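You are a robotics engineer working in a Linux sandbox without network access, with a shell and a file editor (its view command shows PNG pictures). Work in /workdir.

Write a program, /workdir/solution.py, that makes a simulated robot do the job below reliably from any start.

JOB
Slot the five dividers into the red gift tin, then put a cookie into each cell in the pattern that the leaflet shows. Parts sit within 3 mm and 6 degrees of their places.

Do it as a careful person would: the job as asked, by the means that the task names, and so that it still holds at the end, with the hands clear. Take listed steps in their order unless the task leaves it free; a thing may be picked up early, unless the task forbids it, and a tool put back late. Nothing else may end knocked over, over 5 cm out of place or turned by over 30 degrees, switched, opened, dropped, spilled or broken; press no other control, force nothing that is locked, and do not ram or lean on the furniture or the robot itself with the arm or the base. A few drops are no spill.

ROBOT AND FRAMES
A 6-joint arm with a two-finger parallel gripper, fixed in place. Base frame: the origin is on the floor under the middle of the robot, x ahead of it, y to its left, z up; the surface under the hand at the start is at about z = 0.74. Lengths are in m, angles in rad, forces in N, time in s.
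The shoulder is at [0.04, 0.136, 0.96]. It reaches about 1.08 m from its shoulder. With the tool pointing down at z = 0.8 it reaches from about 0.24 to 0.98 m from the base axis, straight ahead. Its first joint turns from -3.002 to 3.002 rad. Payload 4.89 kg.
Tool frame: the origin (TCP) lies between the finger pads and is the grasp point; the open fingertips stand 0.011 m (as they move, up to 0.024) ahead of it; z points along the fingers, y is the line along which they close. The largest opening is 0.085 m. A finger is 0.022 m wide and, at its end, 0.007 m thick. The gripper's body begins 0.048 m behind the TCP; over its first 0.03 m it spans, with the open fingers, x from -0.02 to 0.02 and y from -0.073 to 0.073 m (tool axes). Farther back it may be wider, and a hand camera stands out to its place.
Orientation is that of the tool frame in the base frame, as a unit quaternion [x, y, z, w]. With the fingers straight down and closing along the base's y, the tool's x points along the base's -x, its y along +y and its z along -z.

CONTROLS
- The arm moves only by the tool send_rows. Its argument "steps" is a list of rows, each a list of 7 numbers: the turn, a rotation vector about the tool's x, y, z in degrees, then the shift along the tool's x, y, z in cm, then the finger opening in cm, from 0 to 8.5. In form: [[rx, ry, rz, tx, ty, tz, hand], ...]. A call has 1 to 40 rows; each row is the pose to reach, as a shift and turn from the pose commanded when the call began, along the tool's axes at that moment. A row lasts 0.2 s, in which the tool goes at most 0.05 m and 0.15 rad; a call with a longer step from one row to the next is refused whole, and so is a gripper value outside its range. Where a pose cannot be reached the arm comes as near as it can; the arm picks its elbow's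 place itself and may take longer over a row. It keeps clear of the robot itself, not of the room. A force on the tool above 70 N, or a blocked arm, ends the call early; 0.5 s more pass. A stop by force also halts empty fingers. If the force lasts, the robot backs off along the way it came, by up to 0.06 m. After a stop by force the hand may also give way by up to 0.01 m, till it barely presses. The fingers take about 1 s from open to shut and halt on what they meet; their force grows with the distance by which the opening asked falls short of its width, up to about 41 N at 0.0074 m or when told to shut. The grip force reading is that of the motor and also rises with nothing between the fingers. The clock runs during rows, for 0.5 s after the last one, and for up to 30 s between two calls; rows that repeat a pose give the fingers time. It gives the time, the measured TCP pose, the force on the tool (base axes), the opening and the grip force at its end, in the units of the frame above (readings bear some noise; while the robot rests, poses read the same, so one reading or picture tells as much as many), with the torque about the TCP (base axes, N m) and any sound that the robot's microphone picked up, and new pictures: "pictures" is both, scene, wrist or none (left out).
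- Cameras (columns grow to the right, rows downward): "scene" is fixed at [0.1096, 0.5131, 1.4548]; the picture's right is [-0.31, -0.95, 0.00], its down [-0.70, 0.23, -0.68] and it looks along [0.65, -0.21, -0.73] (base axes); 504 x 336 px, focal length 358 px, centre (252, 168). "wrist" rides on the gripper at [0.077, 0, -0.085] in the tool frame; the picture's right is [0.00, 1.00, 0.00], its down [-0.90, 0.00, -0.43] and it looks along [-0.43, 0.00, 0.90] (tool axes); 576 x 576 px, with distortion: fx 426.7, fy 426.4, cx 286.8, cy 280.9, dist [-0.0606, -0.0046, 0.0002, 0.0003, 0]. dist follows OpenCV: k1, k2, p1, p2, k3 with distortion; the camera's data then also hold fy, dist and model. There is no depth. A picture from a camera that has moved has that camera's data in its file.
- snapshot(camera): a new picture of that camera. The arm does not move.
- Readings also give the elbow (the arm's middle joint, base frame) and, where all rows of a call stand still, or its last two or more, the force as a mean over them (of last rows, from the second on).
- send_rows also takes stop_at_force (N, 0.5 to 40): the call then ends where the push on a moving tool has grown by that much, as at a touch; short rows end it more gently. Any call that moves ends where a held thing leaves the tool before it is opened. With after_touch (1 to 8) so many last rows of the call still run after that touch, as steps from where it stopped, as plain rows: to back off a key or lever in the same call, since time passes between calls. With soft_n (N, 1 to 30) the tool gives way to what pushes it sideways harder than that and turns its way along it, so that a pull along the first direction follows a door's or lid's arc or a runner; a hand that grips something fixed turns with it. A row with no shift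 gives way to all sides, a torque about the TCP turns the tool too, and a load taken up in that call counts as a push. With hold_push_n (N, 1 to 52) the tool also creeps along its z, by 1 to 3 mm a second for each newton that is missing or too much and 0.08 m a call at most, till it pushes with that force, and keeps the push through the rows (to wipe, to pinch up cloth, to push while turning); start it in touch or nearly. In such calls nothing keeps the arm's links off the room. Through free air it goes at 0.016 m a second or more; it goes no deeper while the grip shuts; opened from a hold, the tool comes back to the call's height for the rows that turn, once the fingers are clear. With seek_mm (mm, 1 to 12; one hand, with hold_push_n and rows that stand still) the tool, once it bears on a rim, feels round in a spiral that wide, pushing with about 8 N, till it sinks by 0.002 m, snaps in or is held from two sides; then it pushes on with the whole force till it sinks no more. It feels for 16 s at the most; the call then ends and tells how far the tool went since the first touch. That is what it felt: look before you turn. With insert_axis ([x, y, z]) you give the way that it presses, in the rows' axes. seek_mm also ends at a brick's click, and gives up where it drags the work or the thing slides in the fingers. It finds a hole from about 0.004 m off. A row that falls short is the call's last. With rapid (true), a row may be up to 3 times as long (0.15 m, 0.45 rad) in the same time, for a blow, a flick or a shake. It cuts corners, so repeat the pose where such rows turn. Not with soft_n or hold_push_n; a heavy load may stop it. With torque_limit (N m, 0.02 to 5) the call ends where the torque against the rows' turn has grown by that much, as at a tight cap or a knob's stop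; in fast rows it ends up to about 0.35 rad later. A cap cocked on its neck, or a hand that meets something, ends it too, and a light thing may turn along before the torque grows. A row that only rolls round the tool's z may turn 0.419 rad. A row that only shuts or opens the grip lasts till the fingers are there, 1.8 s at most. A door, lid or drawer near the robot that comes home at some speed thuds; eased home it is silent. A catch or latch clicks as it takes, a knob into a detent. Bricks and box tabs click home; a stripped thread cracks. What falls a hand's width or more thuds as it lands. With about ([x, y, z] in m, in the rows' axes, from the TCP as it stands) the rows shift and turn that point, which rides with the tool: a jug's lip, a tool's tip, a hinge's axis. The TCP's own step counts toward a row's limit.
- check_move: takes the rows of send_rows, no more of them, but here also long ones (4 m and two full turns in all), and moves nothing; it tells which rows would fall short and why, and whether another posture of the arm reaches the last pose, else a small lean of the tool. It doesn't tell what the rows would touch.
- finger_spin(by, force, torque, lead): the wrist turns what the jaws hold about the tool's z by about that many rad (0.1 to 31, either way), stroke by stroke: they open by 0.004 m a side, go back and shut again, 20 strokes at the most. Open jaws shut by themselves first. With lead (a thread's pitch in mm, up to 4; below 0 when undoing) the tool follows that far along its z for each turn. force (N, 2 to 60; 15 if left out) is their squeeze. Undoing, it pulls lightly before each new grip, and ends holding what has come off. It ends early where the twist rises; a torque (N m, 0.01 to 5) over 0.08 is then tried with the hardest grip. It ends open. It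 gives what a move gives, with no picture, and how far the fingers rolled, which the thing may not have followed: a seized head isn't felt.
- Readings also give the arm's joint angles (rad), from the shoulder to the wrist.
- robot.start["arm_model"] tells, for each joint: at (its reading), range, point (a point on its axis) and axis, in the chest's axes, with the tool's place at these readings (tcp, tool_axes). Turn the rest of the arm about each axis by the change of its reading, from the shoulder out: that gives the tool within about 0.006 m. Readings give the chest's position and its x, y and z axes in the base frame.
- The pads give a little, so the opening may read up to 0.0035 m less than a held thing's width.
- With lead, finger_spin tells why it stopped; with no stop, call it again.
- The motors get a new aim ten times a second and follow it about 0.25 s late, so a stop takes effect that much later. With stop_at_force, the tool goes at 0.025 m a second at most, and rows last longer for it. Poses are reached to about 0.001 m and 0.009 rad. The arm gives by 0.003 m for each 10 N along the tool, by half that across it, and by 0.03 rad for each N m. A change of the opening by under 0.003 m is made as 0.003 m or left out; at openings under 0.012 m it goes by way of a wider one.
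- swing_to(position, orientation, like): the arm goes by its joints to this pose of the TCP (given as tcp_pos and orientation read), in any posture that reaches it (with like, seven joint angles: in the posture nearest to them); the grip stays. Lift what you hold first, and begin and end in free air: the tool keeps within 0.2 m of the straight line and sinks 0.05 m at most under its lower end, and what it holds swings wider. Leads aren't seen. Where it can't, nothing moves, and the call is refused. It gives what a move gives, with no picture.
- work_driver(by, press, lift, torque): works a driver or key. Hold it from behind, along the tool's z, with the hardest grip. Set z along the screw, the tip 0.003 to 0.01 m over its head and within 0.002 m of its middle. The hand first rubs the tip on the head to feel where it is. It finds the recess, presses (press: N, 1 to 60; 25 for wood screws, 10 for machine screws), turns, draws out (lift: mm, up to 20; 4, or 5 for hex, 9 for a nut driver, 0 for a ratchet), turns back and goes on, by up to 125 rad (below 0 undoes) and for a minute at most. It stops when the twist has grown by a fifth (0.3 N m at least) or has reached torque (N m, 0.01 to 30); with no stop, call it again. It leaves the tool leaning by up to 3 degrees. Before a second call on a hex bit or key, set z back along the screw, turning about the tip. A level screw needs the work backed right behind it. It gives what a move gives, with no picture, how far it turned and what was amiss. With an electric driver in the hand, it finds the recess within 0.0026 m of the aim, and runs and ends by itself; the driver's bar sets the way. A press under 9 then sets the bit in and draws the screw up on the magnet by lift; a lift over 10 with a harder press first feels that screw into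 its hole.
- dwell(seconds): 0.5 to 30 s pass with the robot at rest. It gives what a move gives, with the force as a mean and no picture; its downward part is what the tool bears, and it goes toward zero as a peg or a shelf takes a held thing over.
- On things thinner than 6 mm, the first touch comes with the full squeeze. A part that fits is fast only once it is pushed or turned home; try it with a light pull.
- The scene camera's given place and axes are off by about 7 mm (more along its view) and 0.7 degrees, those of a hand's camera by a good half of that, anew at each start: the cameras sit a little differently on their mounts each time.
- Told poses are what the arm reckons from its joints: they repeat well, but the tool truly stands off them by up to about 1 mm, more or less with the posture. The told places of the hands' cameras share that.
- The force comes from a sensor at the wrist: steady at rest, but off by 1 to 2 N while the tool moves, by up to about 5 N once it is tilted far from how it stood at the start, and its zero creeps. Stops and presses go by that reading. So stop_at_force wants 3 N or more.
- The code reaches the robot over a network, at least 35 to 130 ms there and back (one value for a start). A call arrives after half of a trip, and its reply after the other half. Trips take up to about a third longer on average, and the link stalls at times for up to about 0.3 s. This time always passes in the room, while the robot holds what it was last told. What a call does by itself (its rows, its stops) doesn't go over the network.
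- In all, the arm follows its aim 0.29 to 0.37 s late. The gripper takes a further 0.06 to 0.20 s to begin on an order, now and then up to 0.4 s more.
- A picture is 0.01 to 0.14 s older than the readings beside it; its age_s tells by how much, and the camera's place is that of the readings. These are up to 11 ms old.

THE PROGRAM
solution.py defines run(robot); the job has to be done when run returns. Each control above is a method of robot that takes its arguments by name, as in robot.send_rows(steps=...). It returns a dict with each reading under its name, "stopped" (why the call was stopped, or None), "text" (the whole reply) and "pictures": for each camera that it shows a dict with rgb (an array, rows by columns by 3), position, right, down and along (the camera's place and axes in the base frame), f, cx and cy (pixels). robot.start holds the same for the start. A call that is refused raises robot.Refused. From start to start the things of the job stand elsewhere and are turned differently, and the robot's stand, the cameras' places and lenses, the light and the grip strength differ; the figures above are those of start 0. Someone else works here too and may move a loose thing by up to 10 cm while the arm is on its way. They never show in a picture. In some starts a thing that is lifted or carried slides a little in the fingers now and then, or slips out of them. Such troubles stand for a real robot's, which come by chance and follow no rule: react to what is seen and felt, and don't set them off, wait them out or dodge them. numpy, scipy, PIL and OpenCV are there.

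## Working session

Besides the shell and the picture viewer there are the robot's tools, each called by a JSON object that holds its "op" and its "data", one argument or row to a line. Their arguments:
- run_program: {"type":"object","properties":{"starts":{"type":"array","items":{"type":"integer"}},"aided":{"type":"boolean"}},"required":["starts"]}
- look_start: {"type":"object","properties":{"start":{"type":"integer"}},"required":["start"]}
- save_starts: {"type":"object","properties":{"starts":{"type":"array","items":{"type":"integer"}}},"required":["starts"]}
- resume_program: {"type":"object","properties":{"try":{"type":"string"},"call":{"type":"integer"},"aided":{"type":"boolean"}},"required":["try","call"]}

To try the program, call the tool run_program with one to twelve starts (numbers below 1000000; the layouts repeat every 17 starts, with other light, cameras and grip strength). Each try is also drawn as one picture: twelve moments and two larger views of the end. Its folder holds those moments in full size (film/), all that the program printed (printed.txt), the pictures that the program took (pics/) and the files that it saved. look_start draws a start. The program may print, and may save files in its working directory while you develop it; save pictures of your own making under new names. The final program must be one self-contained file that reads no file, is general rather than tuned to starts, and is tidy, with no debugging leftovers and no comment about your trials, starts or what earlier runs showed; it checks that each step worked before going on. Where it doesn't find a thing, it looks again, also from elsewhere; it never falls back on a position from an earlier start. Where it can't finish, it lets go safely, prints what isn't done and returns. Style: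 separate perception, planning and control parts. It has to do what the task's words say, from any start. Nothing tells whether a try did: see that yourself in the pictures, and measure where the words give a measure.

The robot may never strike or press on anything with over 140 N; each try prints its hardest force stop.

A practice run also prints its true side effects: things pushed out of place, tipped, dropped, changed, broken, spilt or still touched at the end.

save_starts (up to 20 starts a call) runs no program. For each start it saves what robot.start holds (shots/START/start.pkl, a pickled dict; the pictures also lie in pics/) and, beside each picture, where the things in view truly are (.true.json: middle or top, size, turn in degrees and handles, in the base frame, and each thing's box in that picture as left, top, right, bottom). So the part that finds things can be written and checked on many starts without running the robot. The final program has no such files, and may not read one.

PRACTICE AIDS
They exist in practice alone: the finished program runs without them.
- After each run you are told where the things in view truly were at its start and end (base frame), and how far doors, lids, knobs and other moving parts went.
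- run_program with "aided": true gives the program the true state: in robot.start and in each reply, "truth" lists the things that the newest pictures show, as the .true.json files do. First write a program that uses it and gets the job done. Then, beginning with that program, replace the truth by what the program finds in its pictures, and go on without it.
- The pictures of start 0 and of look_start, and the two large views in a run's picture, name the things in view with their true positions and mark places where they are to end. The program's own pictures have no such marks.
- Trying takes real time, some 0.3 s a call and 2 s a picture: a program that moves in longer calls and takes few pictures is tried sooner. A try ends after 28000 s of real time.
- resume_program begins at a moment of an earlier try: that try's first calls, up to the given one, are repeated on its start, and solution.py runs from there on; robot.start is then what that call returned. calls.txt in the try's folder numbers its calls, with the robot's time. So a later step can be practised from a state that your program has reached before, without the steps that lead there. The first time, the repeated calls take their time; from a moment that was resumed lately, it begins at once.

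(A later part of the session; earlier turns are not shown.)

```bash
cd /workdir && cat src/b_see.py | head -520
```

```text
# ======================================================================================
# Perception: cameras
# ======================================================================================

FINGERTIP_ROW = 315      # in a wrist picture, the fingers show below this row
FINGERTIP_DEPTH = 0.125  # their distance from the camera
BLUR = 0.9               # pixels by which gold bleeds into what lies beside it


class Camera:
    """A lens at a place. For the hand's camera, gap is the middle and the width of the room between the fingers."""

    def __init__(self, lens, position, axes, gap=None):
        self.lens, self.position, self.axes, self.gap = lens, position, axes, gap

    @classmethod
    def told(cls, picture):
        axes = np.array([picture[name] for name in ("right", "down", "along")])
        return cls(picture, np.array(picture["position"]), axes)

    def pixels(self, points):
        lens = self.lens
        x, y, z = np.moveaxis((points - self.position) @ self.axes.T, -1, 0)
        x, y = x / np.maximum(z, 1e-3), y / np.maximum(z, 1e-3)
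        k1, k2, p1, p2, k3 = lens.get("dist", np.zeros(5))
        r2 = np.minimum(x * x + y * y, 2.0)
        radial = 1 + r2 * (k1 + r2 * (k2 + r2 * k3))
        x, y = (x * radial + 2 * p1 * x * y + p2 * (r2 + 2 * x * x),
                y * radial + 2 * p2 * x * y + p1 * (r2 + 2 * y * y))
        return np.stack([lens["cx"] + lens["f"] * x, lens["cy"] + lens.get("fy", lens["f"]) * y], -1)

    def shows(self, points, margin=0):
        """Which points lie in the picture, and not behind the fingers."""
        column, row = np.moveaxis(self.pixels(points), -1, 0)
        height, width = self.lens["rgb"].shape[:2]
        inside = (np.minimum(column, width - 1 - column) > margin) & (np.minimum(row, height - 1 - row) > margin)
        if self.gap is None:
            return inside
        middle, width = self.gap
        between = abs((column - self.lens["cx"]) / self.lens["f"] * FINGERTIP_DEPTH - middle) < width / 2 - 0.003
        return inside & ((row < FINGERTIP_ROW - margin) | between)

    def pixel_size(self, points):
        return np.linalg.norm(points - self.position, axis=-1) / self.lens["f"]

    def on_level(self, sights, z):
        """Where lines of sight, given in the camera's axes, meet the level z."""
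        rays = sights @ self.axes
        return self.position + rays * (z - self.position[2]) / rays[..., 2:]

    def behind(self, points, z):
        """Where the lines of sight through these points meet the level z."""
        return self.on_level((points - self.position) @ self.axes.T, z)

    def slant(self, point):
        """How far the line of sight to a point runs on, level, for each metre that it falls."""
        return at_height(point - self.position, 0) / (self.position[2] - point[2])


class View:
    """A picture, with layers that bring out gold and red."""

    def __init__(self, camera):
        self.camera = camera
        self.rgb = camera.lens["rgb"].astype(np.float32)
        red, green, blue = cv2.split(cv2.GaussianBlur(self.rgb, (0, 0), 0.6))
        light = (red + green + blue) / 3 + 15
        self.gold = (green - blue) / light
        self.warm = np.minimum((red - blue) / light, 0.8)
        self.middle = camera.on_level(UP, TABLE_Z)

    def sample(self, layer, points):
        """The layer's values at rows and columns of points; NaN outside the picture."""
        where = np.clip(self.camera.pixels(points), -1e4, 1e4).astype(np.float32)
        return cv2.remap(layer, where, None, cv2.INTER_LINEAR, borderValue=(np.nan,) * 4)

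    def gold_slope(self, points, ways, reach, step=0.0001):
        """The rise of gold per millimetre at shifts of each point along its way, and those shifts."""
        shifts = np.arange(-round(reach / step), round(reach / step) + 1) * step
        profile = self.sample(self.gold, points[:, None] + shifts[:, None] * ways[..., None, :])
        return gaussian_filter1d(profile, 0.0008 / step, axis=1, order=1) * 0.001 / step, shifts


class HandCamera:
    """The camera on the gripper. How it truly sits on its mount is found from pictures of the tin."""

    def __init__(self, start):
        told = Camera.told(start["pictures"]["wrist"])
        tool = Rotation.from_quat(start["orientation"]).as_matrix()
        self.lens = told.lens
        self.mount = tool.T @ (told.position - start["tcp_pos"])
        self.mount_axes = told.axes @ tool
        self.error = np.zeros(6)

    def at(self, p, R, gap, lens=None):
        mount = self.mount + self.error[:3]
        return Camera(lens or self.lens, p + R @ mount, turn(self.error[3:]) @ self.mount_axes @ R.T, (-mount[1], gap))

    def of(self, reply, gap):
        picture = reply["pictures"]["wrist"]
        tool = Camera.told(picture).axes.T @ self.mount_axes
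        return self.at(np.array(reply["tcp_pos"]), tool, gap, picture)

    def calibrate(self, replies, tin):
        """Fit the mount and the tin to pictures from several sides. None if they don't agree."""
        views = [View(self.of(reply, reply["opening"])) for reply in replies]
        for reach, scale in ((0.012, 2.0), (0.005, 0.7), (0.002, 0.3)):
            seen = []
            for reply, view in zip(replies, views):
                view.camera = self.of(reply, reply["opening"])
                marks, sides, sought = rim_marks(view, tin, reach)
                seen.append(((marks - view.camera.position) @ view.camera.axes.T, sides, sought))

            def misses(x):
                self.error = x[:6]
                return [1000 * rim_misses(tin.moved(*x[6:]), self.of(reply, 0).on_level(sights, RIM_Z), sides)
                        for reply, (sights, sides, _) in zip(replies, seen)]

            x = least_squares(lambda x: np.concatenate([*misses(x), 60 * x[:6]]), np.r_[self.error, 0, 0, 0],
                              loss="soft_l1", f_scale=scale, x_scale=0.001).x
            left = misses(x)
            tin = tin.moved(*x[6:])
        if all(np.sum(abs(miss) < 0.8) > 0.6 * sought for miss, (*_, sought) in zip(left, seen)):
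            return tin
        self.error = np.zeros(6)
        return None


# ======================================================================================
# Perception: the tin, the rack and the dividers
# ======================================================================================

def match_shape(view, shape, z, period, around, half):
    """The place on the level z where a warm-coloured shape fits best; None if it fits nowhere."""
    step, size = max(0.002, half / 150), 0.15
    grid = Place(at_height(view.middle if around is None else around, z), 0.0).grid(half, step)
    plane, shown = view.sample(view.warm, grid), view.camera.shows(grid, 1)
    if not shown.any():
        return None
    plane = np.where(shown, plane, np.median(plane[shown]))
    best, place = 0.63, None
    for angle in np.arange(0, period, 10 * step):
        local = Place(np.zeros(3), -angle).grid(size, step)
        drawn = shape(local[..., 0], local[..., 1]).astype(np.float32)
        used = np.isfinite(drawn).astype(np.float32)
        drawn = np.nan_to_num(drawn - np.nanmean(drawn))
        mean, square = (cv2.filter2D(plane ** power, -1, used / used.sum()) for power in (1, 2))
        spread = np.sqrt((np.maximum(square - mean ** 2, 0) + 0.06 ** 2) * used.sum())
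        score = cv2.filter2D(plane, -1, drawn / np.linalg.norm(drawn)) / spread
        if score.max() > best:
            best, place = score.max(), Place(grid[np.unravel_index(score.argmax(), score.shape)], angle)
    return place


def find_tin(view, around=None, half=0.6):
    def shape(u, v):
        out = np.maximum(abs(u) - RIM[0], abs(v) - RIM[1])
        return np.where((out > -0.005) & (out < 0.012), out < 0.003, np.nan)

    return match_shape(view, shape, RIM_Z, np.pi, around, half)


def find_rack(view, around=None, half=0.6):
    """The middle of the full rack, with the long divider toward +u."""
    def shape(u, v):
        block = np.maximum(abs(u) - 2.3 * RACK_PITCH, abs(v) - 0.034)
        bar = np.maximum(abs(u - 2 * RACK_PITCH) - 0.004, abs(v) - LONG / 2)
        return np.where((block < 0.025) | (bar < 0.012), np.minimum(block, bar) < 0, np.nan)

    return match_shape(view, shape, RACK_Z - 0.015, 2 * np.pi, around, half)


def stripe_marks(view, points, outward, half_width, reach):
    """The middles of a gold stripe near the points, and for which of them it was sought and found."""
    half_width = half_width + BLUR * view.camera.pixel_size(points)[:, None]
    outer, shifts = view.gold_slope(points + half_width * outward, outward, reach)
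    inner, _ = view.gold_slope(points - half_width * outward, outward, reach)
    sought = np.isfinite(outer + inner).all(1) & view.camera.shows(points)
    match = np.nan_to_num(np.minimum(inner.clip(0), -outer) - outer)
    return points + shifts[match.argmax(1), None] * outward, sought, sought & (match.max(1) > 0.12)


def rim_points(tin):
    """Points along the straight parts of the rim, and the side, 0 to 3, that each lies on."""
    points, sides = [], []
    for side in range(4):
        along = np.arange(0.01 - RIM[1 - side % 2], RIM[1 - side % 2] - 0.009, 0.002)
        points.append(tin.moved(0, 0, side * np.pi / 2).at(RIM[side % 2], along))
        sides += [side] * len(along)
    return np.vstack(points), np.array(sides)


def rim_marks(view, tin, reach):
    """Points on the rim's bead near where it is expected, their sides, and how many were sought."""
    points, sides = rim_points(tin)
    outward = ring([1.0], 4)[sides, 0] @ turn(-tin.angle * UP)
    sight = points - view.camera.position
    half_width = BEAD * np.hypot(1, (sight * outward).sum(1) / sight[:, 2])
    marks, sought, found = stripe_marks(view, points, outward, half_width[:, None], reach)
    return marks[found], sides[found], sought.sum()


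def rim_misses(tin, marks, sides):
    u, v = tin.local(marks)
    return np.choose(sides, [u - RIM[0], v - RIM[1], -u - RIM[0], -v - RIM[1]])


def fixes_tin(sides, least=1.0):
    """Whether marks on these sides tell the tin's place both along and across it."""
    return np.sum(sides % 2 == 0) >= 12 * least and np.sum(sides % 2 == 1) >= 30 * least


def fit_tin(view, guess):
    """The tin near the guess, and whether the picture fixes it fully; None if the rim isn't there."""
    tin = guess
    for reach, scale in ((0.006, 1.0), (0.002, 0.3)):
        marks, sides, sought = rim_marks(view, tin, reach)
        x = least_squares(lambda x: np.r_[1000 * rim_misses(guess.moved(*x), marks, sides), x * (150, 150, 30)],
                          np.zeros(3), loss="soft_l1", f_scale=scale, x_scale=0.001).x
        tin = guess.moved(*x)
    good = abs(rim_misses(tin, marks, sides)) < 0.0008
    if good.sum() < 0.5 * sought:
        return None, False
    return tin, fixes_tin(sides[good])


def fit_top_edge(view, guess, length):
    """The line of an upright divider's top edge near the guess; None if it isn't there."""
    edge = guess
    for reach, scale in ((0.009, 1.0), (0.002, 0.3)):
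        points = edge.at(np.arange(0.006 - length / 2, length / 2 - 0.005, 0.001))
        marks, sought, found = stripe_marks(view, points, unit(edge.angle + np.pi / 2), DIVIDER_THICKNESS / 2, reach)
        if found.sum() < 15:
            return None
        u, v = edge.local(marks[found])
        fit = least_squares(lambda x: 1000 * (v - x[0] - x[1] * u), [np.median(v), 0.0],
                            loss="cauchy", f_scale=scale, x_scale=(0.001, 0.02))
        edge = edge.moved(0, *fit.x)
    return edge if np.sum(abs(fit.fun) < 0.7) > 0.4 * sought.sum() else None


def divider_ends(camera, edge, length):
    """The two points, level with the top edge, behind which the divider's outline ends."""
    corners = [edge.at(sign * u) - depth * UP for sign in (-1, 1) for u, depth in (
        (length / 2 - CHAMFER, 0), (length / 2, CHAMFER), (length / 2, DIVIDER_HEIGHT - CHAMFER))]
    u, _ = edge.local(camera.behind(np.array(corners), edge.p[2]))
    return edge.at(np.array([u.min(), u.max()]))


def fit_divider(view, guess, length):
    """The middle of the top edge of a divider that stands free, and its direction; or None."""
    edge = fit_top_edge(view, guess, length)
    if edge is None:
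        return None
    ends = divider_ends(view.camera, edge, length)
    slope, shifts = view.gold_slope(ends, unit(edge.angle), 0.012)
    fall = np.nan_to_num(slope * [[1], [-1]]).clip(0)
    both = gaussian_filter1d(fall, 8, axis=1).prod(0)
    near = abs(shifts - shifts[both.argmax()]) < 0.002
    if both.max() == 0 or (fall * near).max(1).min() < 0.03:
        return None
    return edge.moved(shifts[(fall * near).argmax(1)].mean(), 0, 0)


# ======================================================================================
# Perception: the cookies and the leaflet
# ======================================================================================

@dataclass(frozen=True, eq=False)
class Cookie:
    kind: Kind
    p: np.ndarray


def tint(rgb, ground):
    """A colour against its ground: brightness, redness and yellowness, as logarithms."""
    red, green, blue = np.moveaxis(np.log((rgb + 10) / (ground + 10)), -1, 0)
    return np.stack([(red + green) / 2, red - green, green - blue], -1)


def nearest_kind(colour, known, spread):
    """The kind whose known tint is nearest to the colour, None if none is near; and how far off it is."""
    misses = [np.linalg.norm((colour - getattr(kind, known)) / spread) for kind in KINDS]
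    return KINDS[np.argmin(misses)] if min(misses) < 2 else None, min(misses)


def outline(camera, centre, height, radii, count):
    """Level rings round a cookie, stretched as its outline is by a slanting view."""
    slant = camera.slant(centre)
    stretch = np.eye(3) + 0.5 * (height / 2 / COOKIE_RADIUS) ** 2 * np.outer(slant, slant)
    return centre + ring(radii, count) @ stretch


def round_spots(view, around, half, least):
    """Places where edges run round a circle of a cookie's size, the best first."""
    step = 0.001 if half < 0.3 else 0.002
    grid = Place(at_height(around, FLOOR_Z + 0.009), 0.0).grid(half, step)
    plane = cv2.GaussianBlur(np.log(view.sample(view.rgb, grid) + 10), (0, 0), 0.001 / step)
    dv, du = (np.nan_to_num(slope) for slope in np.gradient(plane, axis=(0, 1)))
    score = np.zeros(grid.shape[:2], np.float32)
    for x, y, _ in ring([1.0], 24)[:, 0].astype(np.float32):
        edge = np.linalg.norm(x * du + y * dv, axis=2) - 1.5 * np.linalg.norm(x * dv - y * du, axis=2)
        edge = cv2.dilate(np.clip(edge / 0.04, 0, 1), np.ones((3, 3), np.uint8))
        shift = np.c_[np.eye(2), -np.array([x, y]) * COOKIE_RADIUS / step]
        score += cv2.warpAffine(edge, shift, edge.shape[::-1]) / 24
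    score = cv2.GaussianBlur(score, (0, 0), 1) * view.camera.shows(grid)
    while score.max() > least:
        row, column = np.unravel_index(score.argmax(), score.shape)
        yield grid[row, column]
        cv2.circle(score, (int(column), int(row)), int(0.025 / step), 0, -1)


def fit_cookie(view, spot, kind):
    """The cookie whose outline is centred near the line of sight through the spot; or None."""
    centre = spot + (spot[2] - FLOOR_Z - kind.waist) * (view.camera.slant(spot) - UP)
    radii, rays = np.arange(0.010, 0.019, 0.0002), ring([1.0], 48)[:, 0, :2]
    for width in (0.003, 0.002):
        profile = np.log(view.sample(view.rgb, outline(view.camera, centre, kind.height, radii, 48)) + 10)
        edge = np.nan_to_num(np.linalg.norm(gaussian_filter1d(profile, 2, axis=1, order=1), axis=2))
        found = radii[(edge * np.exp(-0.5 * ((radii - COOKIE_RADIUS) / width) ** 2)).argmax(1)]
        fit = least_squares(lambda x: 1000 * (found - COOKIE_RADIUS) - rays @ x[:2] - x[2], np.zeros(3),
                            loss="cauchy", f_scale=0.7)
        centre = centre + at_height(fit.x / 1000, 0)
    return Cookie(kind, at_height(centre, FLOOR_Z)) if np.mean(abs(fit.fun) < 1.5) > 0.7 else None


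def cookie_at(view, spot, uneven=0.45):
    """The cookie that lies in the open at this spot, on the tray or the table; or None."""
    body, ground = (outline(view.camera, spot, 0.02, radii, 24) for radii in ([0.008, 0.010, 0.012], [0.019, 0.021]))
    shown = view.camera.shows(ground, 1)
    if shown.mean() < 0.6 or not view.camera.shows(body, 1).all():
        return None
    body, ground = view.sample(view.rgb, body).reshape(-1, 3), view.sample(view.rgb, ground)[shown]
    grey = np.median(ground, 0)
    colourful = np.linalg.norm(tint(ground, grey.mean())[:, 1:] - (0.0, 0.05), axis=1)
    if np.percentile(colourful, 70) > 0.3 or np.percentile(abs(tint(ground, grey)[:, 0]), 70) > uneven:
        return None
    colour = tint(np.median(body, 0), grey)
    kind, _ = nearest_kind(colour, "real", (0.35, 0.12, 0.22))
    return fit_cookie(view, spot, kind) if kind and colour @ kind.real > 0.3 * np.dot(kind.real, kind.real) else None


def find_cookies(view, around=None, half=0.6, least=0.88, uneven=0.45):
    spots = round_spots(view, view.middle if around is None else around, half, least)
    return [cookie for spot in spots for cookie in [cookie_at(view, spot, uneven)] if cookie]


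def lies_still(view, cookie):
    """Whether the picture shows this cookie where it was."""
    seen = cookie_at(view, cookie.p + cookie.kind.waist * UP)
    return seen is not None and seen.kind is cookie.kind and apart(seen.p, cookie.p) < 0.005


def find_tray(view):
    """The middle of the group of cookies; None if there is no such group."""
    cookies = find_cookies(view, least=0.95, uneven=0.15)
    groups = [[other for other in cookies if apart(other.p, cookie.p) < 0.15] for cookie in cookies]
    group = max(groups, key=lambda group: (len({cookie.kind for cookie in group}), len(group)), default=[])
    return np.mean([cookie.p for cookie in group], 0) if len({cookie.kind for cookie in group}) > 2 else None


def cookie_in_cell(view, cell, kind):
    """The cookie of this kind in the cell at this place, found by its mark; None if there is none."""
    mark, step = kind.mark, 0.0004
    grid = Place(cell.p + mark.height * UP, cell.angle).grid(0.028, step)
    plane = tint(view.sample(view.rgb, grid), 0.0) @ mark.contrast
    unhidden = np.abs(cell.local(view.camera.behind(grid, GRID_Z))).max(0) < CELL_HALF - 0.0005
    shown = np.float32(unhidden & view.camera.shows(grid, 1))
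    plane = np.float32(np.nan_to_num(plane) * shown)

    def mean(area):
        return cv2.filter2D(plane, -1, np.float32(area)) / np.maximum(cv2.filter2D(shown, -1, np.float32(area)), 1)

    score = np.zeros_like(plane)
    for angle in np.radians(np.arange(0, 360, 15 if len(mark.spine) > 1 else 360)):
        local = Place(np.zeros(3), angle).grid(0.018, step)[..., None, :2]
        outside = np.linalg.norm(local - mark.spine, axis=-1).min(-1) - mark.radius
        score = np.maximum(score, mean(abs(outside + 0.002) < 0.002) - mean(abs(outside - 0.0015) < 0.0015))
    score *= np.abs(cell.local(grid)).max(0) < 0.008
    best = np.unravel_index(score.argmax(), score.shape)
    return Cookie(kind, at_height(grid[best], FLOOR_Z)) if score[best] > 0.42 else None


@dataclass(frozen=True, eq=False)
class Leaflet:
    pattern: tuple       # the kind of cookie for each of CELLS
    place: Place         # of its picture "from above": u runs to the reader's right, v away from the reader


def dark_panels(view):
    """The corners of dark four-sided patches on a bright ground, clockwise from the start of a long side."""
    blue = cv2.GaussianBlur(view.rgb[..., 2], (0, 0), 0.6)
    for width, level in product((31, 91), (0.85, 0.75, 0.65, 0.55)):
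        paper = cv2.morphologyEx(blue, cv2.MORPH_CLOSE, np.ones((width, width), np.uint8))
        for patch in cv2.findContours(np.uint8(blue < level * paper), cv2.RETR_LIST, cv2.CHAIN_APPROX_SIMPLE)[0]:
            hull = cv2.convexHull(patch)
            if cv2.contourArea(patch) < max(250, 0.8 * cv2.contourArea(hull)):
                continue
            corners = np.float32(cv2.approxPolyDP(hull, 0.04 * cv2.arcLength(hull, True), True)[:, 0])
            if len(corners) == 4:
                corners = corners if cv2.contourArea(corners, True) > 0 else corners[::-1]
                sides = np.linalg.norm(np.roll(corners, -1, 0) - corners, axis=1)
                yield np.roll(corners, int(sides[1::2].sum() > sides[::2].sum()), 0)


def read_panel(view, corners):
    """The kinds of cookie in a picture of the tin from above, and how badly their colours fit."""
    drawing = cv2.getPerspectiveTransform(np.float32([[-1, 1], [1, 1], [1, -1], [-1, -1]] * np.array(RIM)), corners)

    def colours(points):
        return cv2.remap(view.rgb, cv2.perspectiveTransform(np.float32(points), drawing), None, cv2.INTER_LINEAR)

    paper = np.median(colours([list(product(np.linspace(-0.11, 0.11, 11), (-0.06, 0.06)))])[0], 0)
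    cells = colours(np.array(CELLS)[:, None] + ring([0.006, 0.009, 0.012], 12).reshape(-1, 3)[:, :2]).mean(1)
    pattern, misses = zip(*(nearest_kind(colour, "printed", (0.2, 0.09, 0.13)) for colour in tint(cells, paper)))
    return pattern, sum(misses) if all(pattern.count(kind) == 2 for kind in KINDS) else np.inf


def find_leaflet(view):
    """The pattern that the leaflet shows, and where it stands; None if it can't be read."""
    readings = [(*read_panel(view, corners), corners) for corners in dark_panels(view)]
    pattern, miss, corners = min(readings, key=lambda reading: reading[1], default=(None, np.inf, None))
    if miss > len(CELLS):
        return None
    lens = view.camera.lens
    a, b, c, d = view.camera.on_level(np.c_[(corners - (lens["cx"], lens["cy"])) / lens["f"], np.ones(4)], PANEL_Z)
    middle, right = (a + b + c + d) / 4, b + c - a - d
    right *= np.sign(np.cross(right, middle)[2])
    return Leaflet(pattern, Place(middle, np.arctan2(right[1], right[0])))
```

```bash
cd /workdir && cat src/c_plan.py
```

```text
# ======================================================================================
# Planning
# ======================================================================================

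FINGER_HALF_WIDTH, FINGER_THICKNESS = 0.011, 0.007
DIVIDER_OPEN, DIVIDER_FREE = 0.020, 0.014
COOKIE_OPEN, COOKIE_SHUT, COOKIE_FREE = 0.042, 0.027, 0.036   # shut just enough: cookies are brittle
NUDGE_OPEN = 0.018
TRAVEL_Z = TABLE_Z + 0.10        # the TCP's least height on its way from one thing to another
LEANS = np.radians([0, 5, -5, 9, -9, 14, -14, 20, -20, 26, -26, 32])
HEADINGS = np.radians(np.arange(0, 360, 15))
QUARTERS = np.radians([0, 90, 180, 270])
# Outer points of the camera, the gripper's body and the wrist, in the tool's axes.
HAND = np.array([(0.10, 0.03, -0.085), (0.10, -0.03, -0.085),
                 *product((-0.03, 0.03), (-0.075, 0.075), [-0.05]),
                 *product((-0.06, 0.06), (-0.06, 0.06), [-0.2])])


class Space:
    """Where the tool may go: within the arm's reach, and clear of the leaflet."""

    def __init__(self, start):
        model = start["arm_model"]
        point, axis = np.array(model["point"]), np.array(model["axis"])
        self.shoulder = at_height(point[0], 0.0) + start["chest position"]
        self.side = (point[5] - point[0]) @ axis[1]
        self.wrist = abs((point[6] - point[5]) @ axis[5])
        self.hand = (model["tcp"] - point[5]) @ axis[6]
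        links = [point[3] - point[1], point[4] - point[3]]
        self.length = sum(np.linalg.norm(np.cross(link, axis[1])) for link in links)
        self.roll_limit = model["range"][6][1]
        self.leaflet = None

    def azimuth(self, pose):
        """The direction of the arm's plane at this pose."""
        x, y, _ = pose.p - self.hand * pose.R[:, 2] - self.shoulder
        return np.arctan2(y, x) - np.arcsin(min(1.0, self.side / np.hypot(x, y)))

    def roll(self, pose):
        """The heading from the arm's plane, 0 to 2 pi: the last joint can't pass these ends."""
        return (pose.heading - self.azimuth(pose)) % (2 * np.pi)

    def swing(self, a, b):
        """The change of heading from a to b, the way round that the last joint allows."""
        return self.roll(b) - self.roll(a) + self.azimuth(b) - self.azimuth(a)

    def spare(self, pose):
        """How much farther the arm could stretch, and how much farther its last joint could turn."""
        x, _, z = pose.R.T
        normal = unit(self.azimuth(pose) + np.pi / 2)
        outward = np.cross(z, normal)
        outward /= np.linalg.norm(outward)
        forearm_end = pose.p - self.hand * z - self.wrist * outward - self.side * normal
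        return (self.length - np.linalg.norm(forearm_end - self.shoulder),
                self.roll_limit - np.arccos(np.clip(-x @ outward, -1, 1)))

    def clearance(self, pose):
        """The distance from the hand to the leaflet's sheet, which leans away from the reader."""
        if self.leaflet is None:
            return np.inf
        points = pose.p + HAND @ pose.R.T
        u, v = self.leaflet.local(points)
        before = (points[:, 2] - PANEL_Z) * np.sin(LEAFLET_LEAN) - v * np.cos(LEAFLET_LEAN)
        beside = np.maximum(u - 0.09, -0.39 - u)
        return np.hypot(before.clip(0), beside.clip(0)).min()

    def allows(self, *poses, margin=0.008):
        return all(stretch > margin and twist > 15 * margin and self.clearance(pose) > 0.025 + margin
                   for pose in poses for stretch, twist in [self.spare(pose)])

    def line(self, a, b, step):
        """Poses from a to b, at most a step and a row's turn apart."""
        swing = self.swing(a, b)
        count = np.ceil(max(np.linalg.norm(b.p - a.p) / step, np.hypot(swing, b.lean - a.lean) / 0.13, 1))
        return [Pose(a.p + t * (b.p - a.p), a.heading + t * swing, a.lean + t * (b.lean - a.lean))
                for t in np.arange(1, count + 1) / count]

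    def drawn_in(self, pose):
        """The pose, drawn toward the robot as far as its reach and the leaflet require."""
        inward = -at_height(pose.p, 0) / apart(pose.p, 0)
        for _ in range(60):
            if self.spare(pose)[0] > 0.003 and self.clearance(pose) > 0.025:
                break
            pose = pose.shifted(0.003 * inward)
        return pose

    def route(self, a, b):
        """Poses that lead from a up, across and down to b."""
        over_a, over_b = (pose.raised(max(0.0, TRAVEL_Z - pose.p[2])) for pose in (a, b))
        return [over_a, *map(self.drawn_in, self.line(over_a, over_b, 0.033)), b]


@dataclass(frozen=True)
class Hold:
    """How the fingers hold a part: their lean, and where their tips are from the part's own point."""
    lean: float
    along: float
    above: float
    tips: float          # how far the tips stand ahead of the TCP

    def pose(self, point, heading):
        above = self.above + FINGER_HALF_WIDTH * abs(np.sin(self.lean))
        pose = Pose(point + self.along * unit(heading) + above * UP, heading, self.lean)
        return pose.shifted(-self.tips * pose.R[:, 2])

    def on(self, edge, heading):
        """The pose on a divider with this top edge, the way round that is nearest to the heading."""
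        return self.pose(edge.p, heading + wrap(edge.angle - heading, np.pi))


def seat_of(divider, tin):
    """Where the divider's top edge belongs."""
    return Place(at_height(tin.at(divider.in_tin), GRID_Z), tin.angle + divider.turn)


def cell_of(index, tin):
    return Place(at_height(tin.at(*CELLS[index]), FLOOR_Z), tin.angle)


def over_cell(index, tin):
    """Where a cookie's foot is when the fingertips that hold it stand just above the dividers."""
    return at_height(cell_of(index, tin).p, GRID_Z - 0.001)


class Planner:
    """Chooses poses to look from, to grip and to let go."""

    def __init__(self, space, camera):
        self.space, self.camera = space, camera

    def strain(self, pose):
        """A cost for leaning, for coming near the leaflet and for turning the last joint far."""
        return (4 * abs(pose.lean) + 10 * max(0.0, 0.07 - self.space.clearance(pose))
                + 0.05 * abs(self.space.roll(pose) - np.pi))

    def look_down(self, target, distance, heading, lean=0.0, keep=0.2, sights=(5, 13, 21)):
        """A pose whose camera sees the target from as near overhead as can be, close to the heading."""
        options = []
        for turned, leaned, sight in product(np.radians(np.arange(-180, 180, 20)), LEANS, np.radians(sights)):
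            pose = Pose(target, heading + turned, leaned)
            pose = pose.shifted(-pose.R @ (self.camera.mount + distance * np.array([-np.sin(sight), 0, np.cos(sight)])))
            cost = abs(leaned - sight) + keep * abs(turned) + 0.5 * abs(leaned - lean)
            options.append((cost, pose.raised(max(0.0, TRAVEL_Z - 0.01 - pose.p[2]))))
        for _, pose in sorted(options, key=lambda option: option[0]):
            if self.space.allows(pose):
                return pose
        raise Setback("there is no place to look from")

    def calibration_poses(self, tin):
        """Poses that see the tin from several sides and distances."""
        outward = self.space.azimuth(Pose(tin.p, 0.0))
        return [self.look_down(tin.p, distance, outward + roll, keep=1.5, sights=(12, 20, 28, 36))
                for roll, distance in ((5.3, 0.21), (4.2, 0.17), (3.1, 0.27), (2.1, 0.17), (1.0, 0.21))]

    def vantage(self, near, gap, serves):
        """The pose nearest to this one, turned alike, whose camera serves the purpose."""
        shifts = np.array(list(product(np.arange(-6, 5) * 0.02, np.arange(-3, 4) * 0.02, np.arange(8) * 0.02)))
        for u, v, up in shifts[np.argsort(np.linalg.norm(shifts * (1, 1.5, 1), axis=1))]:
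            pose = near.shifted(u * unit(near.heading) + v * unit(near.heading + np.pi / 2) + up * UP)
            if serves(self.camera.at(pose.p, pose.R, gap)) and self.space.allows(pose):
                return pose
        raise Setback("there is no place to look from")

    def look_at_tin(self, near, tin):
        points, sides = rim_points(tin)
        return self.vantage(near, 0.0, lambda camera: fixes_tin(sides[camera.shows(points, 30)], 1.6))

    def look_at_divider(self, near, gap, edge, length):
        ends = edge.at(np.array([-1, 1]) * (length / 2 + 0.014))
        return self.vantage(near, gap, lambda camera: camera.shows(ends, 5).all())

    def move_divider(self, divider, edge, tin):
        """The hold, and the poses in the rack and in the tin. A short one is held beside the crossing."""
        seat, options = seat_of(divider, tin), []
        offsets = (0.0,) if divider.length == LONG else (-0.02, 0.02)
        for lean, along, first, second in product(LEANS, offsets, (0, np.pi), (0, np.pi)):
            hold = Hold(lean, along, -0.014, 0.024)
            take, put = hold.pose(edge.p, edge.angle + first), hold.pose(seat.p, seat.angle + second)
            if self.space.allows(take, take.raised(0.06), put, put.raised(0.06)):
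                cost = self.strain(take) + self.strain(put) + 0.1 * abs(self.space.swing(take, put)) + 10 * along
                options.append((cost, hold, take, put))
        if not options:
            raise Setback(f"the {divider.name} can't be brought to its place")
        return min(options, key=lambda option: option[0])[1:]

    def finger_room(self, cookie, heading, others, tin):
        """How far the open fingers round this cookie stay from other cookies and from the tin."""
        fingers = Place(cookie.p, heading).at(np.array([[-0.012], [0.0], [0.012]]), np.array([-0.034, -0.021, 0.021, 0.034]))
        u, v = tin.local(fingers)
        return min([np.maximum(abs(u) - RIM[0], abs(v) - RIM[1]).min() - BEAD] + [
            np.linalg.norm(fingers - other.p, axis=-1).min() - COOKIE_RADIUS for other in others])

    def move_cookie(self, cookie, others, index, tin, tried):
        """The hold, and the poses at the cookie and over its cell. Poses that were tried in vain are avoided."""
        points, _ = rim_points(tin)
        take_costs = [100 * max(0.0, 0.008 - self.finger_room(cookie, heading, others, tin)) + sum(
            2 * np.cos(heading - pose.heading) ** 2 for pose in tried if apart(pose.p, cookie.p) < 0.02)
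            for heading in HEADINGS]
        options = []
        for lean in LEANS:
            if options and min(option[0] for option in options) < 8 * abs(lean):
                break
            hold = Hold(lean, 0.004 * np.sign(lean), 0.003, 0.022)
            takes = [(cost + self.strain(take), take) for heading, cost in zip(HEADINGS, take_costs)
                     for take in [hold.pose(cookie.p, heading)] if self.space.allows(take, take.raised(0.07))]
            for heading in tin.angle + QUARTERS:
                put = hold.pose(over_cell(index, tin), heading)
                if self.space.allows(put, put.raised(0.04)):
                    rim_in_view = self.camera.at(put.p, put.R, 0.0).shows(points).sum()
                    cost = self.strain(put) + 0.4 * max(0.0, 1 - rim_in_view / 70)
                    options += [(cost + more + 0.1 * abs(self.space.swing(take, put)), hold, take, put)
                                for more, take in takes]
        if not options:
            raise Setback(f"the {cookie.kind.name} can't be brought to its cell")
        return min(options, key=lambda option: option[0])[1:]

    def nudge_cookie(self, cookie, cell, near):
        """A pose that straddles the cookie's top inside its cell, and the shift that centres it; or None.

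        A finger pushes on the cookie's shoulder, which works only along the line on which the fingers close.
        """
        play = CELL_HALF - NUDGE_OPEN / 2 - FINGER_THICKNESS - 0.0015
        options = []
        for lean, heading in product(LEANS, cell.angle + QUARTERS):
            line = unit(heading + np.pi / 2)
            off = (cookie.p - cell.p) @ line
            start = np.clip(off, -play, play)
            end = np.clip(start - off - 0.0005 * np.sign(off), -play, play)
            hold = Hold(lean, 0.007 * np.tan(lean), 0.0, 0.023)
            pose = hold.pose(cell.p + start * line + cookie.kind.height * UP, heading)
            if abs(off) > 0.0015 and self.space.allows(pose, pose.raised(0.03), margin=0.004):
                cost = self.strain(pose) + 0.1 * abs(self.space.swing(near, pose)) - 2000 * abs(off)
                options.append((cost, pose, (end - start) * line))
        return min(options, key=lambda option: option[0])[1:] if options else None
```

```bash
cd /workdir && cat src/d_act.py; cat dev/rec.py
```

```text
# ======================================================================================
# Control: the arm
# ======================================================================================

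class Arm:
    """Moves the tool through poses in the base frame, keeping track of the pose last commanded."""

    def __init__(self, robot, space):
        self.robot, self.space = robot, space
        self.read(robot.start)
        self.aim_p, self.aim_R = self.p, self.R
        self.readings = 1            # how many readings the commanded pose has been checked against
        self.opening = 0.085

    def read(self, reply):
        self.reply = reply
        self.p = np.array(reply["tcp_pos"])
        self.R = Rotation.from_quat(reply["orientation"]).as_matrix()

    @property
    def pose(self):
        x, y, _ = self.aim_R.T
        return Pose(self.aim_p, np.arctan2(y[1], y[0]) + np.pi / 2, np.arcsin(x[2]))

    def send(self, path, **options):
        """One call through these poses. Gives the reason why it was stopped, if it was."""
        rows = [[*np.degrees(turn_of(self.aim_R.T @ pose.R)), *(100 * self.aim_R.T @ (pose.p - self.aim_p)),
                 100 * self.opening] for pose in path]
        before, end = self.pose, path[-1]
        self.read(self.robot.send_rows(steps=np.array(rows).tolist(), **options))
        if self.reply["stopped"]:
            passed = [pose for a, b in zip([before] + path, path) for pose in self.space.line(a, b, 0.0005)]
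            end = min(passed, key=lambda pose: np.linalg.norm(pose.p - self.p) + 0.05 * np.linalg.norm(pose.R - self.R))
            self.readings = 0
        miss_p, miss_R = self.p - end.p, turn_of(self.R @ end.R.T)
        if "stop_at_force" in options:
            gain = 0.0
        else:
            astray = np.linalg.norm(miss_p) > 0.003 or np.linalg.norm(miss_R) > 0.03
            self.readings = 1 if astray else min(self.readings + 1, 5)
            gain = 1 / self.readings
        self.aim_p, self.aim_R = end.p + gain * miss_p, turn(gain * miss_R) @ end.R
        return self.reply["stopped"]

    def move(self, *goals, step=0.036, opening=None, pictures=None):
        """Go through the goals in free air and come to rest."""
        self.opening = self.opening if opening is None else opening
        path = [self.pose]
        for goal in goals:
            path += self.space.line(path[-1], goal, step)
        path = path[1:] + path[-1:]
        while path:
            part, path = path[:38], path[38:]
            if self.send(part, **({"pictures": pictures} if pictures and not path else {})):
                raise Setback(self.reply["stopped"])

    def travel(self, goal, **options):
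        self.move(*self.space.route(self.pose, goal), **options)

    def rise(self):
        self.move(self.pose.raised(max(0.0, TRAVEL_Z - self.aim_p[2])), step=0.012)

    def feel(self, goal, force, step=0.005):
        """Go slowly toward the goal, till the push grows by this force. Gives the height left to go."""
        self.send(self.space.line(self.pose, goal, step), stop_at_force=force)
        return self.p[2] - goal.p[2]

    def grip(self, opening):
        """Move the fingers alone. Gives the opening that they reach."""
        self.opening = opening
        self.read(self.robot.send_rows(steps=[[0, 0, 0, 0, 0, 0, 100 * opening]] * 3))
        return self.reply["opening"]


# ======================================================================================
# Control: the job
# ======================================================================================

TRIES = 5
CENTRED, TOLERANCE = 0.002, 0.003     # how near its place a part is brought, and how near it has to be


@dataclass(frozen=True, eq=False)
class Load:
    """What the fingers hold."""
    taken: Pose
    width: float         # the least opening that shows it is there
    free: float          # an opening that frees it
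    push: float          # the force with which it is set down


class Job:
    def __init__(self, robot):
        self.robot = robot
        self.space = Space(robot.start)
        self.camera = HandCamera(robot.start)
        self.plan = Planner(self.space, self.camera)
        self.arm = Arm(robot, self.space)
        self.load = None
        self.pattern = self.tin = self.rack = self.tray = None
        self.cookies, self.tried = [], []
        self.dividers_left, self.cells_left = list(DIVIDERS), list(range(len(CELLS)))

    # ---------------------------------------------------------------- looking

    def view(self):
        """The wrist picture of the last move."""
        reply = self.arm.reply
        return View(self.camera.of(reply, 0.0 if self.load else reply["opening"]))

    def look(self, pose, **options):
        self.arm.travel(pose, pictures="wrist", **options)
        return self.view()

    def scene(self):
        return View(Camera.told(self.robot.snapshot(camera="scene")["pictures"]["scene"]))

    def overviews(self):
        """Pictures of the whole table: the fixed camera's, then more as the arm moves aside."""
        scene = self.scene()
        yield scene
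        for turned in (0.0, 0.35, -0.35, 0.8, -0.8):
            bearing = np.arctan2(scene.middle[1], scene.middle[0]) + turned
            yield self.look(Pose(at_height(0.6 * unit(bearing), TABLE_Z + 0.33), bearing + np.pi))
            yield self.scene()

    def search(self, find, name):
        for view in self.overviews():
            found = find(view)
            if found is not None:
                return found
        raise Setback(f"the {name} was not found")

    def survey(self):
        leaflet = self.search(find_leaflet, "leaflet's pattern")
        self.pattern, self.space.leaflet = leaflet.pattern, leaflet.place
        self.rack = self.search(find_rack, "rack")
        self.tray = self.search(find_tray, "tray of cookies")

    def calibrate(self):
        """Find the tin, and from it how the hand's camera sits."""
        tin = self.search(find_tin, "tin")
        poses, replies = self.plan.calibration_poses(tin), []
        for pose in poses:
            self.arm.travel(pose, opening=0.085, pictures="wrist")
            replies.append(self.arm.reply)
        tin = find_tin(View(self.camera.of(replies[2], 0.085)), tin.p, 0.25)
        self.tin = tin and self.camera.calibrate(replies, tin)
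        if self.tin is None:
            raise Setback("the pictures of the tin don't agree")

    def locate_rack(self):
        view = self.look(self.plan.look_down(self.rack.p, 0.28, self.rack.angle + np.pi / 2), opening=0.085)
        rack = find_rack(view, self.rack.p, 0.22)
        if rack is None or apart(rack.p, self.rack.p) > 0.05:
            self.rack = self.search(find_rack, "rack")
            raise Setback("the rack was not where it had been seen")
        self.rack = rack

    def track_tin(self, view):
        """Update the tin's place from this picture. Tells if the rim is there, and if that fixes it fully."""
        tin, fixed = fit_tin(view, self.tin)
        self.tin = tin or self.tin
        return tin is not None, fixed

    def sight_tin(self, near):
        """Measure the tin afresh from close to the pose that near() gives; seek it if it has gone."""
        for attempt in range(TRIES):
            view = self.look(self.plan.look_at_tin(near().raised(0.02 * (attempt % 2)), self.tin))
            if self.track_tin(view)[1]:
                return
            if attempt % 2 == 0:
                tin = self.search(lambda view: find_tin(view, self.tin.p, 0.3), "tin")
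                view = self.look(self.plan.look_down(tin.p, 0.27, self.arm.pose.heading, keep=0.05))
                tin = find_tin(view, tin.p, 0.25) or tin
                self.tin = Place(tin.p, self.tin.angle + wrap(tin.angle - self.tin.angle, np.pi))
                self.track_tin(view)
        raise Setback("the tin's rim was not made out")

    def approach_tin(self, goal, hover):
        """Bring the tool to goal(), a pose that depends on the tin's place, and see that the tin has stayed."""
        for _ in range(TRIES):
            self.sight_tin(lambda: goal().raised(hover))
            aim = goal()
            if not self.space.allows(aim, margin=0.002):
                break
            self.arm.travel(aim.raised(0.012))
            self.arm.move(aim, step=0.006, pictures="wrist")
            if self.track_tin(self.view())[0] and apart(goal().p, aim.p) < 0.0015:
                return
        raise Setback("the tin was not where the hand could meet it")

    # ---------------------------------------------------------------- holding

    def holds(self):
        return self.load is not None and self.arm.reply["opening"] > self.load.width

    def take(self, load, shut, name):
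        self.load = load
        self.arm.grip(shut)
        if not self.holds():
            raise Setback(f"the fingers missed the {name}")

    def release(self):
        self.arm.grip(self.load.free)
        self.load = None

    def let_go(self):
        """Put back what the fingers hold, and rise."""
        if self.holds():
            self.arm.rise()
            self.arm.travel(self.load.taken.raised(0.035))
            self.arm.feel(self.load.taken.raised(-0.002), self.load.push, step=0.003)
        if self.load:
            self.release()
        self.arm.rise()

    def persist(self, step, *arguments):
        """Do a step, again if need be. False if it would not work."""
        for attempt in range(TRIES):
            try:
                if attempt or self.load:
                    self.let_go()
                step(*arguments)
                return True
            except Setback as setback:
                print("Setback:", setback)
        return False

    # ---------------------------------------------------------------- dividers

    def sight_divider(self, divider):
        """Measure the divider in the rack from above, and choose how to move it."""
        edge = Place(at_height(self.rack.at(divider.in_rack), RACK_Z), self.rack.angle + np.pi / 2)
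        hold, take, put = self.plan.move_divider(divider, edge, self.tin)
        for attempt in range(3):
            near = hold.on(edge, take.heading).raised(0.05 + 0.015 * attempt)
            view = self.look(self.plan.look_at_divider(near, DIVIDER_OPEN, edge, divider.length), opening=DIVIDER_OPEN)
            guess, found = edge, fit_divider(view, edge, divider.length)
            edge = found or edge
            if found and abs(guess.local(found.p)[1]) < 0.003:
                return hold, hold.on(edge, take.heading), put
        raise Setback(f"the {divider.name} was not seen in the rack")

    def grip_divider(self, divider, pose, taken):
        self.arm.travel(pose.raised(0.022), opening=DIVIDER_OPEN)
        if self.arm.feel(pose, 8) > 0.003:
            raise Setback(f"the fingers met something at the {divider.name}")
        self.take(Load(taken, 0.0013, DIVIDER_FREE, 10), 0.0, divider.name)

    def in_line(self, divider, near):
        """Whether the divider is seen standing in its slots."""
        for height in (0.0, 0.03, 0.06):
            view = self.look(self.space.drawn_in(near.raised(height)), opening=DIVIDER_OPEN)
            self.track_tin(view)
            seat = seat_of(divider, self.tin)
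            edge = fit_top_edge(view, seat, divider.length)
            if edge and abs(seat.local(edge.at(np.array([-0.5, 0.5]) * divider.length))[1]).max() < TOLERANCE:
                return True
        return False

    def press_home(self, pose):
        """Press on a divider's top edge with shut fingers. Gives how high it still stands."""
        self.arm.rise()
        self.arm.move(pose.raised(0.018), opening=0.0)
        return self.arm.feel(pose.raised(-0.008), 12) - 0.008

    def slot_in(self, divider):
        hold, take, put = self.sight_divider(divider)
        self.grip_divider(divider, take, take)
        self.arm.move(take.raised(0.03), step=0.01)

        def seated(hold=hold):
            return hold.on(seat_of(divider, self.tin), put.heading)

        self.approach_tin(lambda: seated().raised(0.042), 0.02)
        high = self.arm.feel(seated().raised(-0.01), 10) - 0.01
        if high > 0.007 or not self.holds():
            raise Setback(f"the {divider.name} stuck {1000 * high:.0f} mm short of its seat")
        self.release()
        if abs(high) > 0.0015:
            high = self.press_home(seated(replace(hold, along=0.0, above=0.0)))
        if high > TOLERANCE or not self.in_line(divider, seated().raised(0.06)):
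            self.grip_divider(divider, seated().raised(max(high, 0.0)), take)
            raise Setback(f"the {divider.name} did not go home")
        self.dividers_left.remove(divider)

    # ---------------------------------------------------------------- cookies

    def note_cookies(self, view, around, half):
        """Replace what is known of the cookies in this picture by what it shows."""
        seen = [cookie for cookie in find_cookies(view, around, half) if self.may_lie_at(cookie.p)]
        self.cookies = seen + [cookie for cookie in self.cookies if not (
            any(apart(cookie.p, other.p) < 0.025 for other in seen)
            or apart(cookie.p, around) < half - 0.03 and view.camera.shows(cookie.p + ring([0.03], 8)).all())]

    def may_lie_at(self, point):
        """Whether a loose cookie can be at this point: not in the tin, nor printed on the leaflet."""
        u, v = self.tin.local(point)
        right, back = self.space.leaflet.local(point)
        return (abs(u) > RIM[0] or abs(v) > RIM[1]) and not (-0.39 < right < 0.09 and back > -0.02)

    def known(self, kind):
        return [cookie for cookie in self.cookies if cookie.kind is kind]

    def seek_cookies(self, kind, around):
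        """Look from higher up, then over the whole table, till a cookie of this kind is seen."""
        for centre in (around, self.tray):
            if not self.known(kind):
                view = self.look(self.plan.look_down(centre, 0.33, self.arm.pose.heading, sights=(18, 26)), opening=0.085)
                self.note_cookies(view, centre, 0.25)
        if not self.known(kind):
            self.cookies += self.search(lambda view: [
                cookie for cookie in find_cookies(view, self.tray, 0.45, 0.95, 0.2)
                if cookie.kind is kind and self.may_lie_at(cookie.p)] or None, kind.name)

    def choose_cookie(self, index):
        """Of the cookies of the right kind, the one that is as far out among them as the cell among its like."""
        kind, cell = self.pattern[index], cell_of(index, self.tin)
        nearer = sum(apart(cell_of(other, self.tin).p, 0) < apart(cell.p, 0)
                     for other in self.cells_left if self.pattern[other] is kind)
        cookies = sorted(self.known(kind), key=lambda cookie: apart(cookie.p, 0))
        return cookies[min(nearer, len(cookies) - 1)]

    def sight_cookie(self, index):
        """Measure a cookie for this cell from close above, and choose how to move it."""
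        kind, around = self.pattern[index], self.tray

        def moves(cookie):
            others = [other for other in self.cookies if other is not cookie]
            return self.plan.move_cookie(cookie, others, index, self.tin, self.tried)

        for _ in range(TRIES):
            self.seek_cookies(kind, around)
            guess = self.choose_cookie(index)
            around, (_, take, _) = guess.p, moves(guess)
            pose = self.plan.look_down(around + kind.waist * UP, 0.17, take.heading, take.lean)
            self.note_cookies(self.look(pose, opening=COOKIE_OPEN), around, 0.15)
            for cookie in self.known(kind):
                if cookie is not guess and apart(cookie.p, around) < 0.015:
                    return cookie, *moves(cookie)
            self.cookies = [cookie for cookie in self.cookies if cookie is not guess]
        raise Setback(f"no {kind.name} was seen from close by")

    def grip_cookie(self, cookie, take):
        name, again = cookie.kind.name, any(apart(pose.p, take.p) < 0.015 for pose in self.tried)
        self.tried.append(take)
        if not lies_still(self.look(take.raised(0.028)), cookie) and not again:
            raise Setback(f"the {name} is no longer where it was seen")
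        if self.arm.feel(take, 5) > 0.002:
            raise Setback(f"the fingers met something at the {name}")
        self.cookies.remove(cookie)
        self.take(Load(take, COOKIE_SHUT + 0.0007, COOKIE_FREE, 4), COOKIE_SHUT, name)

    def sight_cell(self, index):
        """The cookie in this cell, measured from as near overhead as can be; None if it isn't seen."""
        kind = self.pattern[index]
        for distance, turned in ((0.17, 0.0), (0.21, 0.8), (0.25, -0.8)):
            now, target = self.arm.pose, cell_of(index, self.tin).p + kind.waist * UP
            view = self.look(self.plan.look_down(target, distance, now.heading + turned, now.lean))
            if self.track_tin(view)[1]:
                cookie = cookie_in_cell(view, cell_of(index, self.tin), kind)
                if cookie:
                    return cookie
        return None

    def fill(self, index):
        cookie, hold, take, put = self.sight_cookie(index)
        self.grip_cookie(cookie, take)
        self.arm.move(take.raised(0.02), step=0.01)
        self.approach_tin(lambda: hold.pose(over_cell(index, self.tin), put.heading), 0.04)
        if not self.holds():
            raise Setback(f"the {cookie.kind.name} has left the fingers")
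        self.release()

    def centre(self, index):
        """See that the cookie has landed in its cell, and nudge it to the middle."""
        for nudges_left in range(TRIES, -1, -1):
            cookie, cell = self.sight_cell(index), cell_of(index, self.tin)
            if cookie is None:
                raise Setback(f"the {self.pattern[index].name} is not seen in its cell")
            off = apart(cookie.p, cell.p)
            print(cookie.kind.name[:5], np.round(1000 * np.array(cell.local(cookie.p)), 1), end="; ")
            nudge = off > CENTRED and nudges_left and self.plan.nudge_cookie(cookie, cell, self.arm.pose)
            if not nudge:
                break
            pose, shift = nudge
            self.arm.travel(pose.raised(GRID_Z + 0.008 - FLOOR_Z - cookie.kind.height), opening=NUDGE_OPEN)
            if self.arm.feel(pose.raised(0.003), 4, step=0.003) < 0.002:
                self.arm.feel(pose.raised(-0.010), 3, step=0.001)
                self.arm.feel(self.arm.pose.shifted(shift), 6, step=0.001)
            self.arm.rise()
        if off < TOLERANCE:
            self.cells_left.remove(index)

    # ---------------------------------------------------------------- the whole

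    def work(self):
        if not all(self.persist(step) for step in (self.survey, self.calibrate, self.locate_rack)):
            return
        if not all(self.persist(self.slot_in, divider) for divider in DIVIDERS):
            return
        for index in range(len(CELLS)):
            if self.persist(self.fill, index):
                self.persist(self.centre, index)

    def withdraw(self):
        self.let_go()
        pose = self.arm.pose
        inward = -at_height(pose.p, 0) / apart(pose.p, 0)
        self.arm.travel(self.space.drawn_in(Pose(at_height(pose.p, TABLE_Z + 0.25) + 0.1 * inward, pose.heading)))

    def undone(self):
        return [divider.name for divider in self.dividers_left] + [f"cell {index + 1}" for index in self.cells_left]


def run(robot):
    job = Job(robot)
    for step in (job.work, job.withdraw):
        try:
            step()
        except (Setback, robot.Refused) as error:
            print("Stopped:", error)
    print("Not done: " + ", ".join(job.undone()) if job.undone() else "The dividers and the cookies are in place.")


import pickle as _pk, sys as _sys
class _Rec:
    def __init__(s,r):
        s._r=r; s.Refused=r.Refused; s.start=r.start; s.log=[('start',{},s._slim(r.start),'',{})]
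    def _slim(s,d):
        e=dict(d); e.pop('text',None)
        if e.get('pictures'): e['pictures']={k:{a:b for a,b in v.items() if a!='rgb'} for k,v in e['pictures'].items()}
        return e
    def __getattr__(s,n):
        f=getattr(s._r,n)
        def g(**k):
            fr=_sys._getframe(1); names=[]; job=None; path=None
            while fr and fr.f_code.co_name!='run':
                names.append(fr.f_code.co_name)
                if fr.f_code.co_name=='send': path=fr.f_locals['path']
                if isinstance(fr.f_locals.get('self'),Job): job=fr.f_locals['self']
                fr=fr.f_back
            st={}
            if job:
                st=dict(err=job.camera.error.copy(),tin=job.tin and (job.tin.p,job.tin.angle),goal=path and (path[-1].p,path[-1].heading,path[-1].lean),
                        cookies=[(c.kind.name,c.p) for c in job.cookies],nd=len(job.dividers_left),cells=list(job.cells_left),load=job.load is not None)
            d=f(**k); s.log.append((n,k,s._slim(d),'/'.join(x for x in names[::-1] if x not in('work','persist','<genexpr>','send')),st)); return d
        return g
_run=run
def run(robot):
    r=_Rec(robot)
    try:
        _run(r)
        if 'truth' in robot.start: r.snapshot(camera='scene')
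    finally: _pk.dump(r.log,open('log.pkl','wb'))
```

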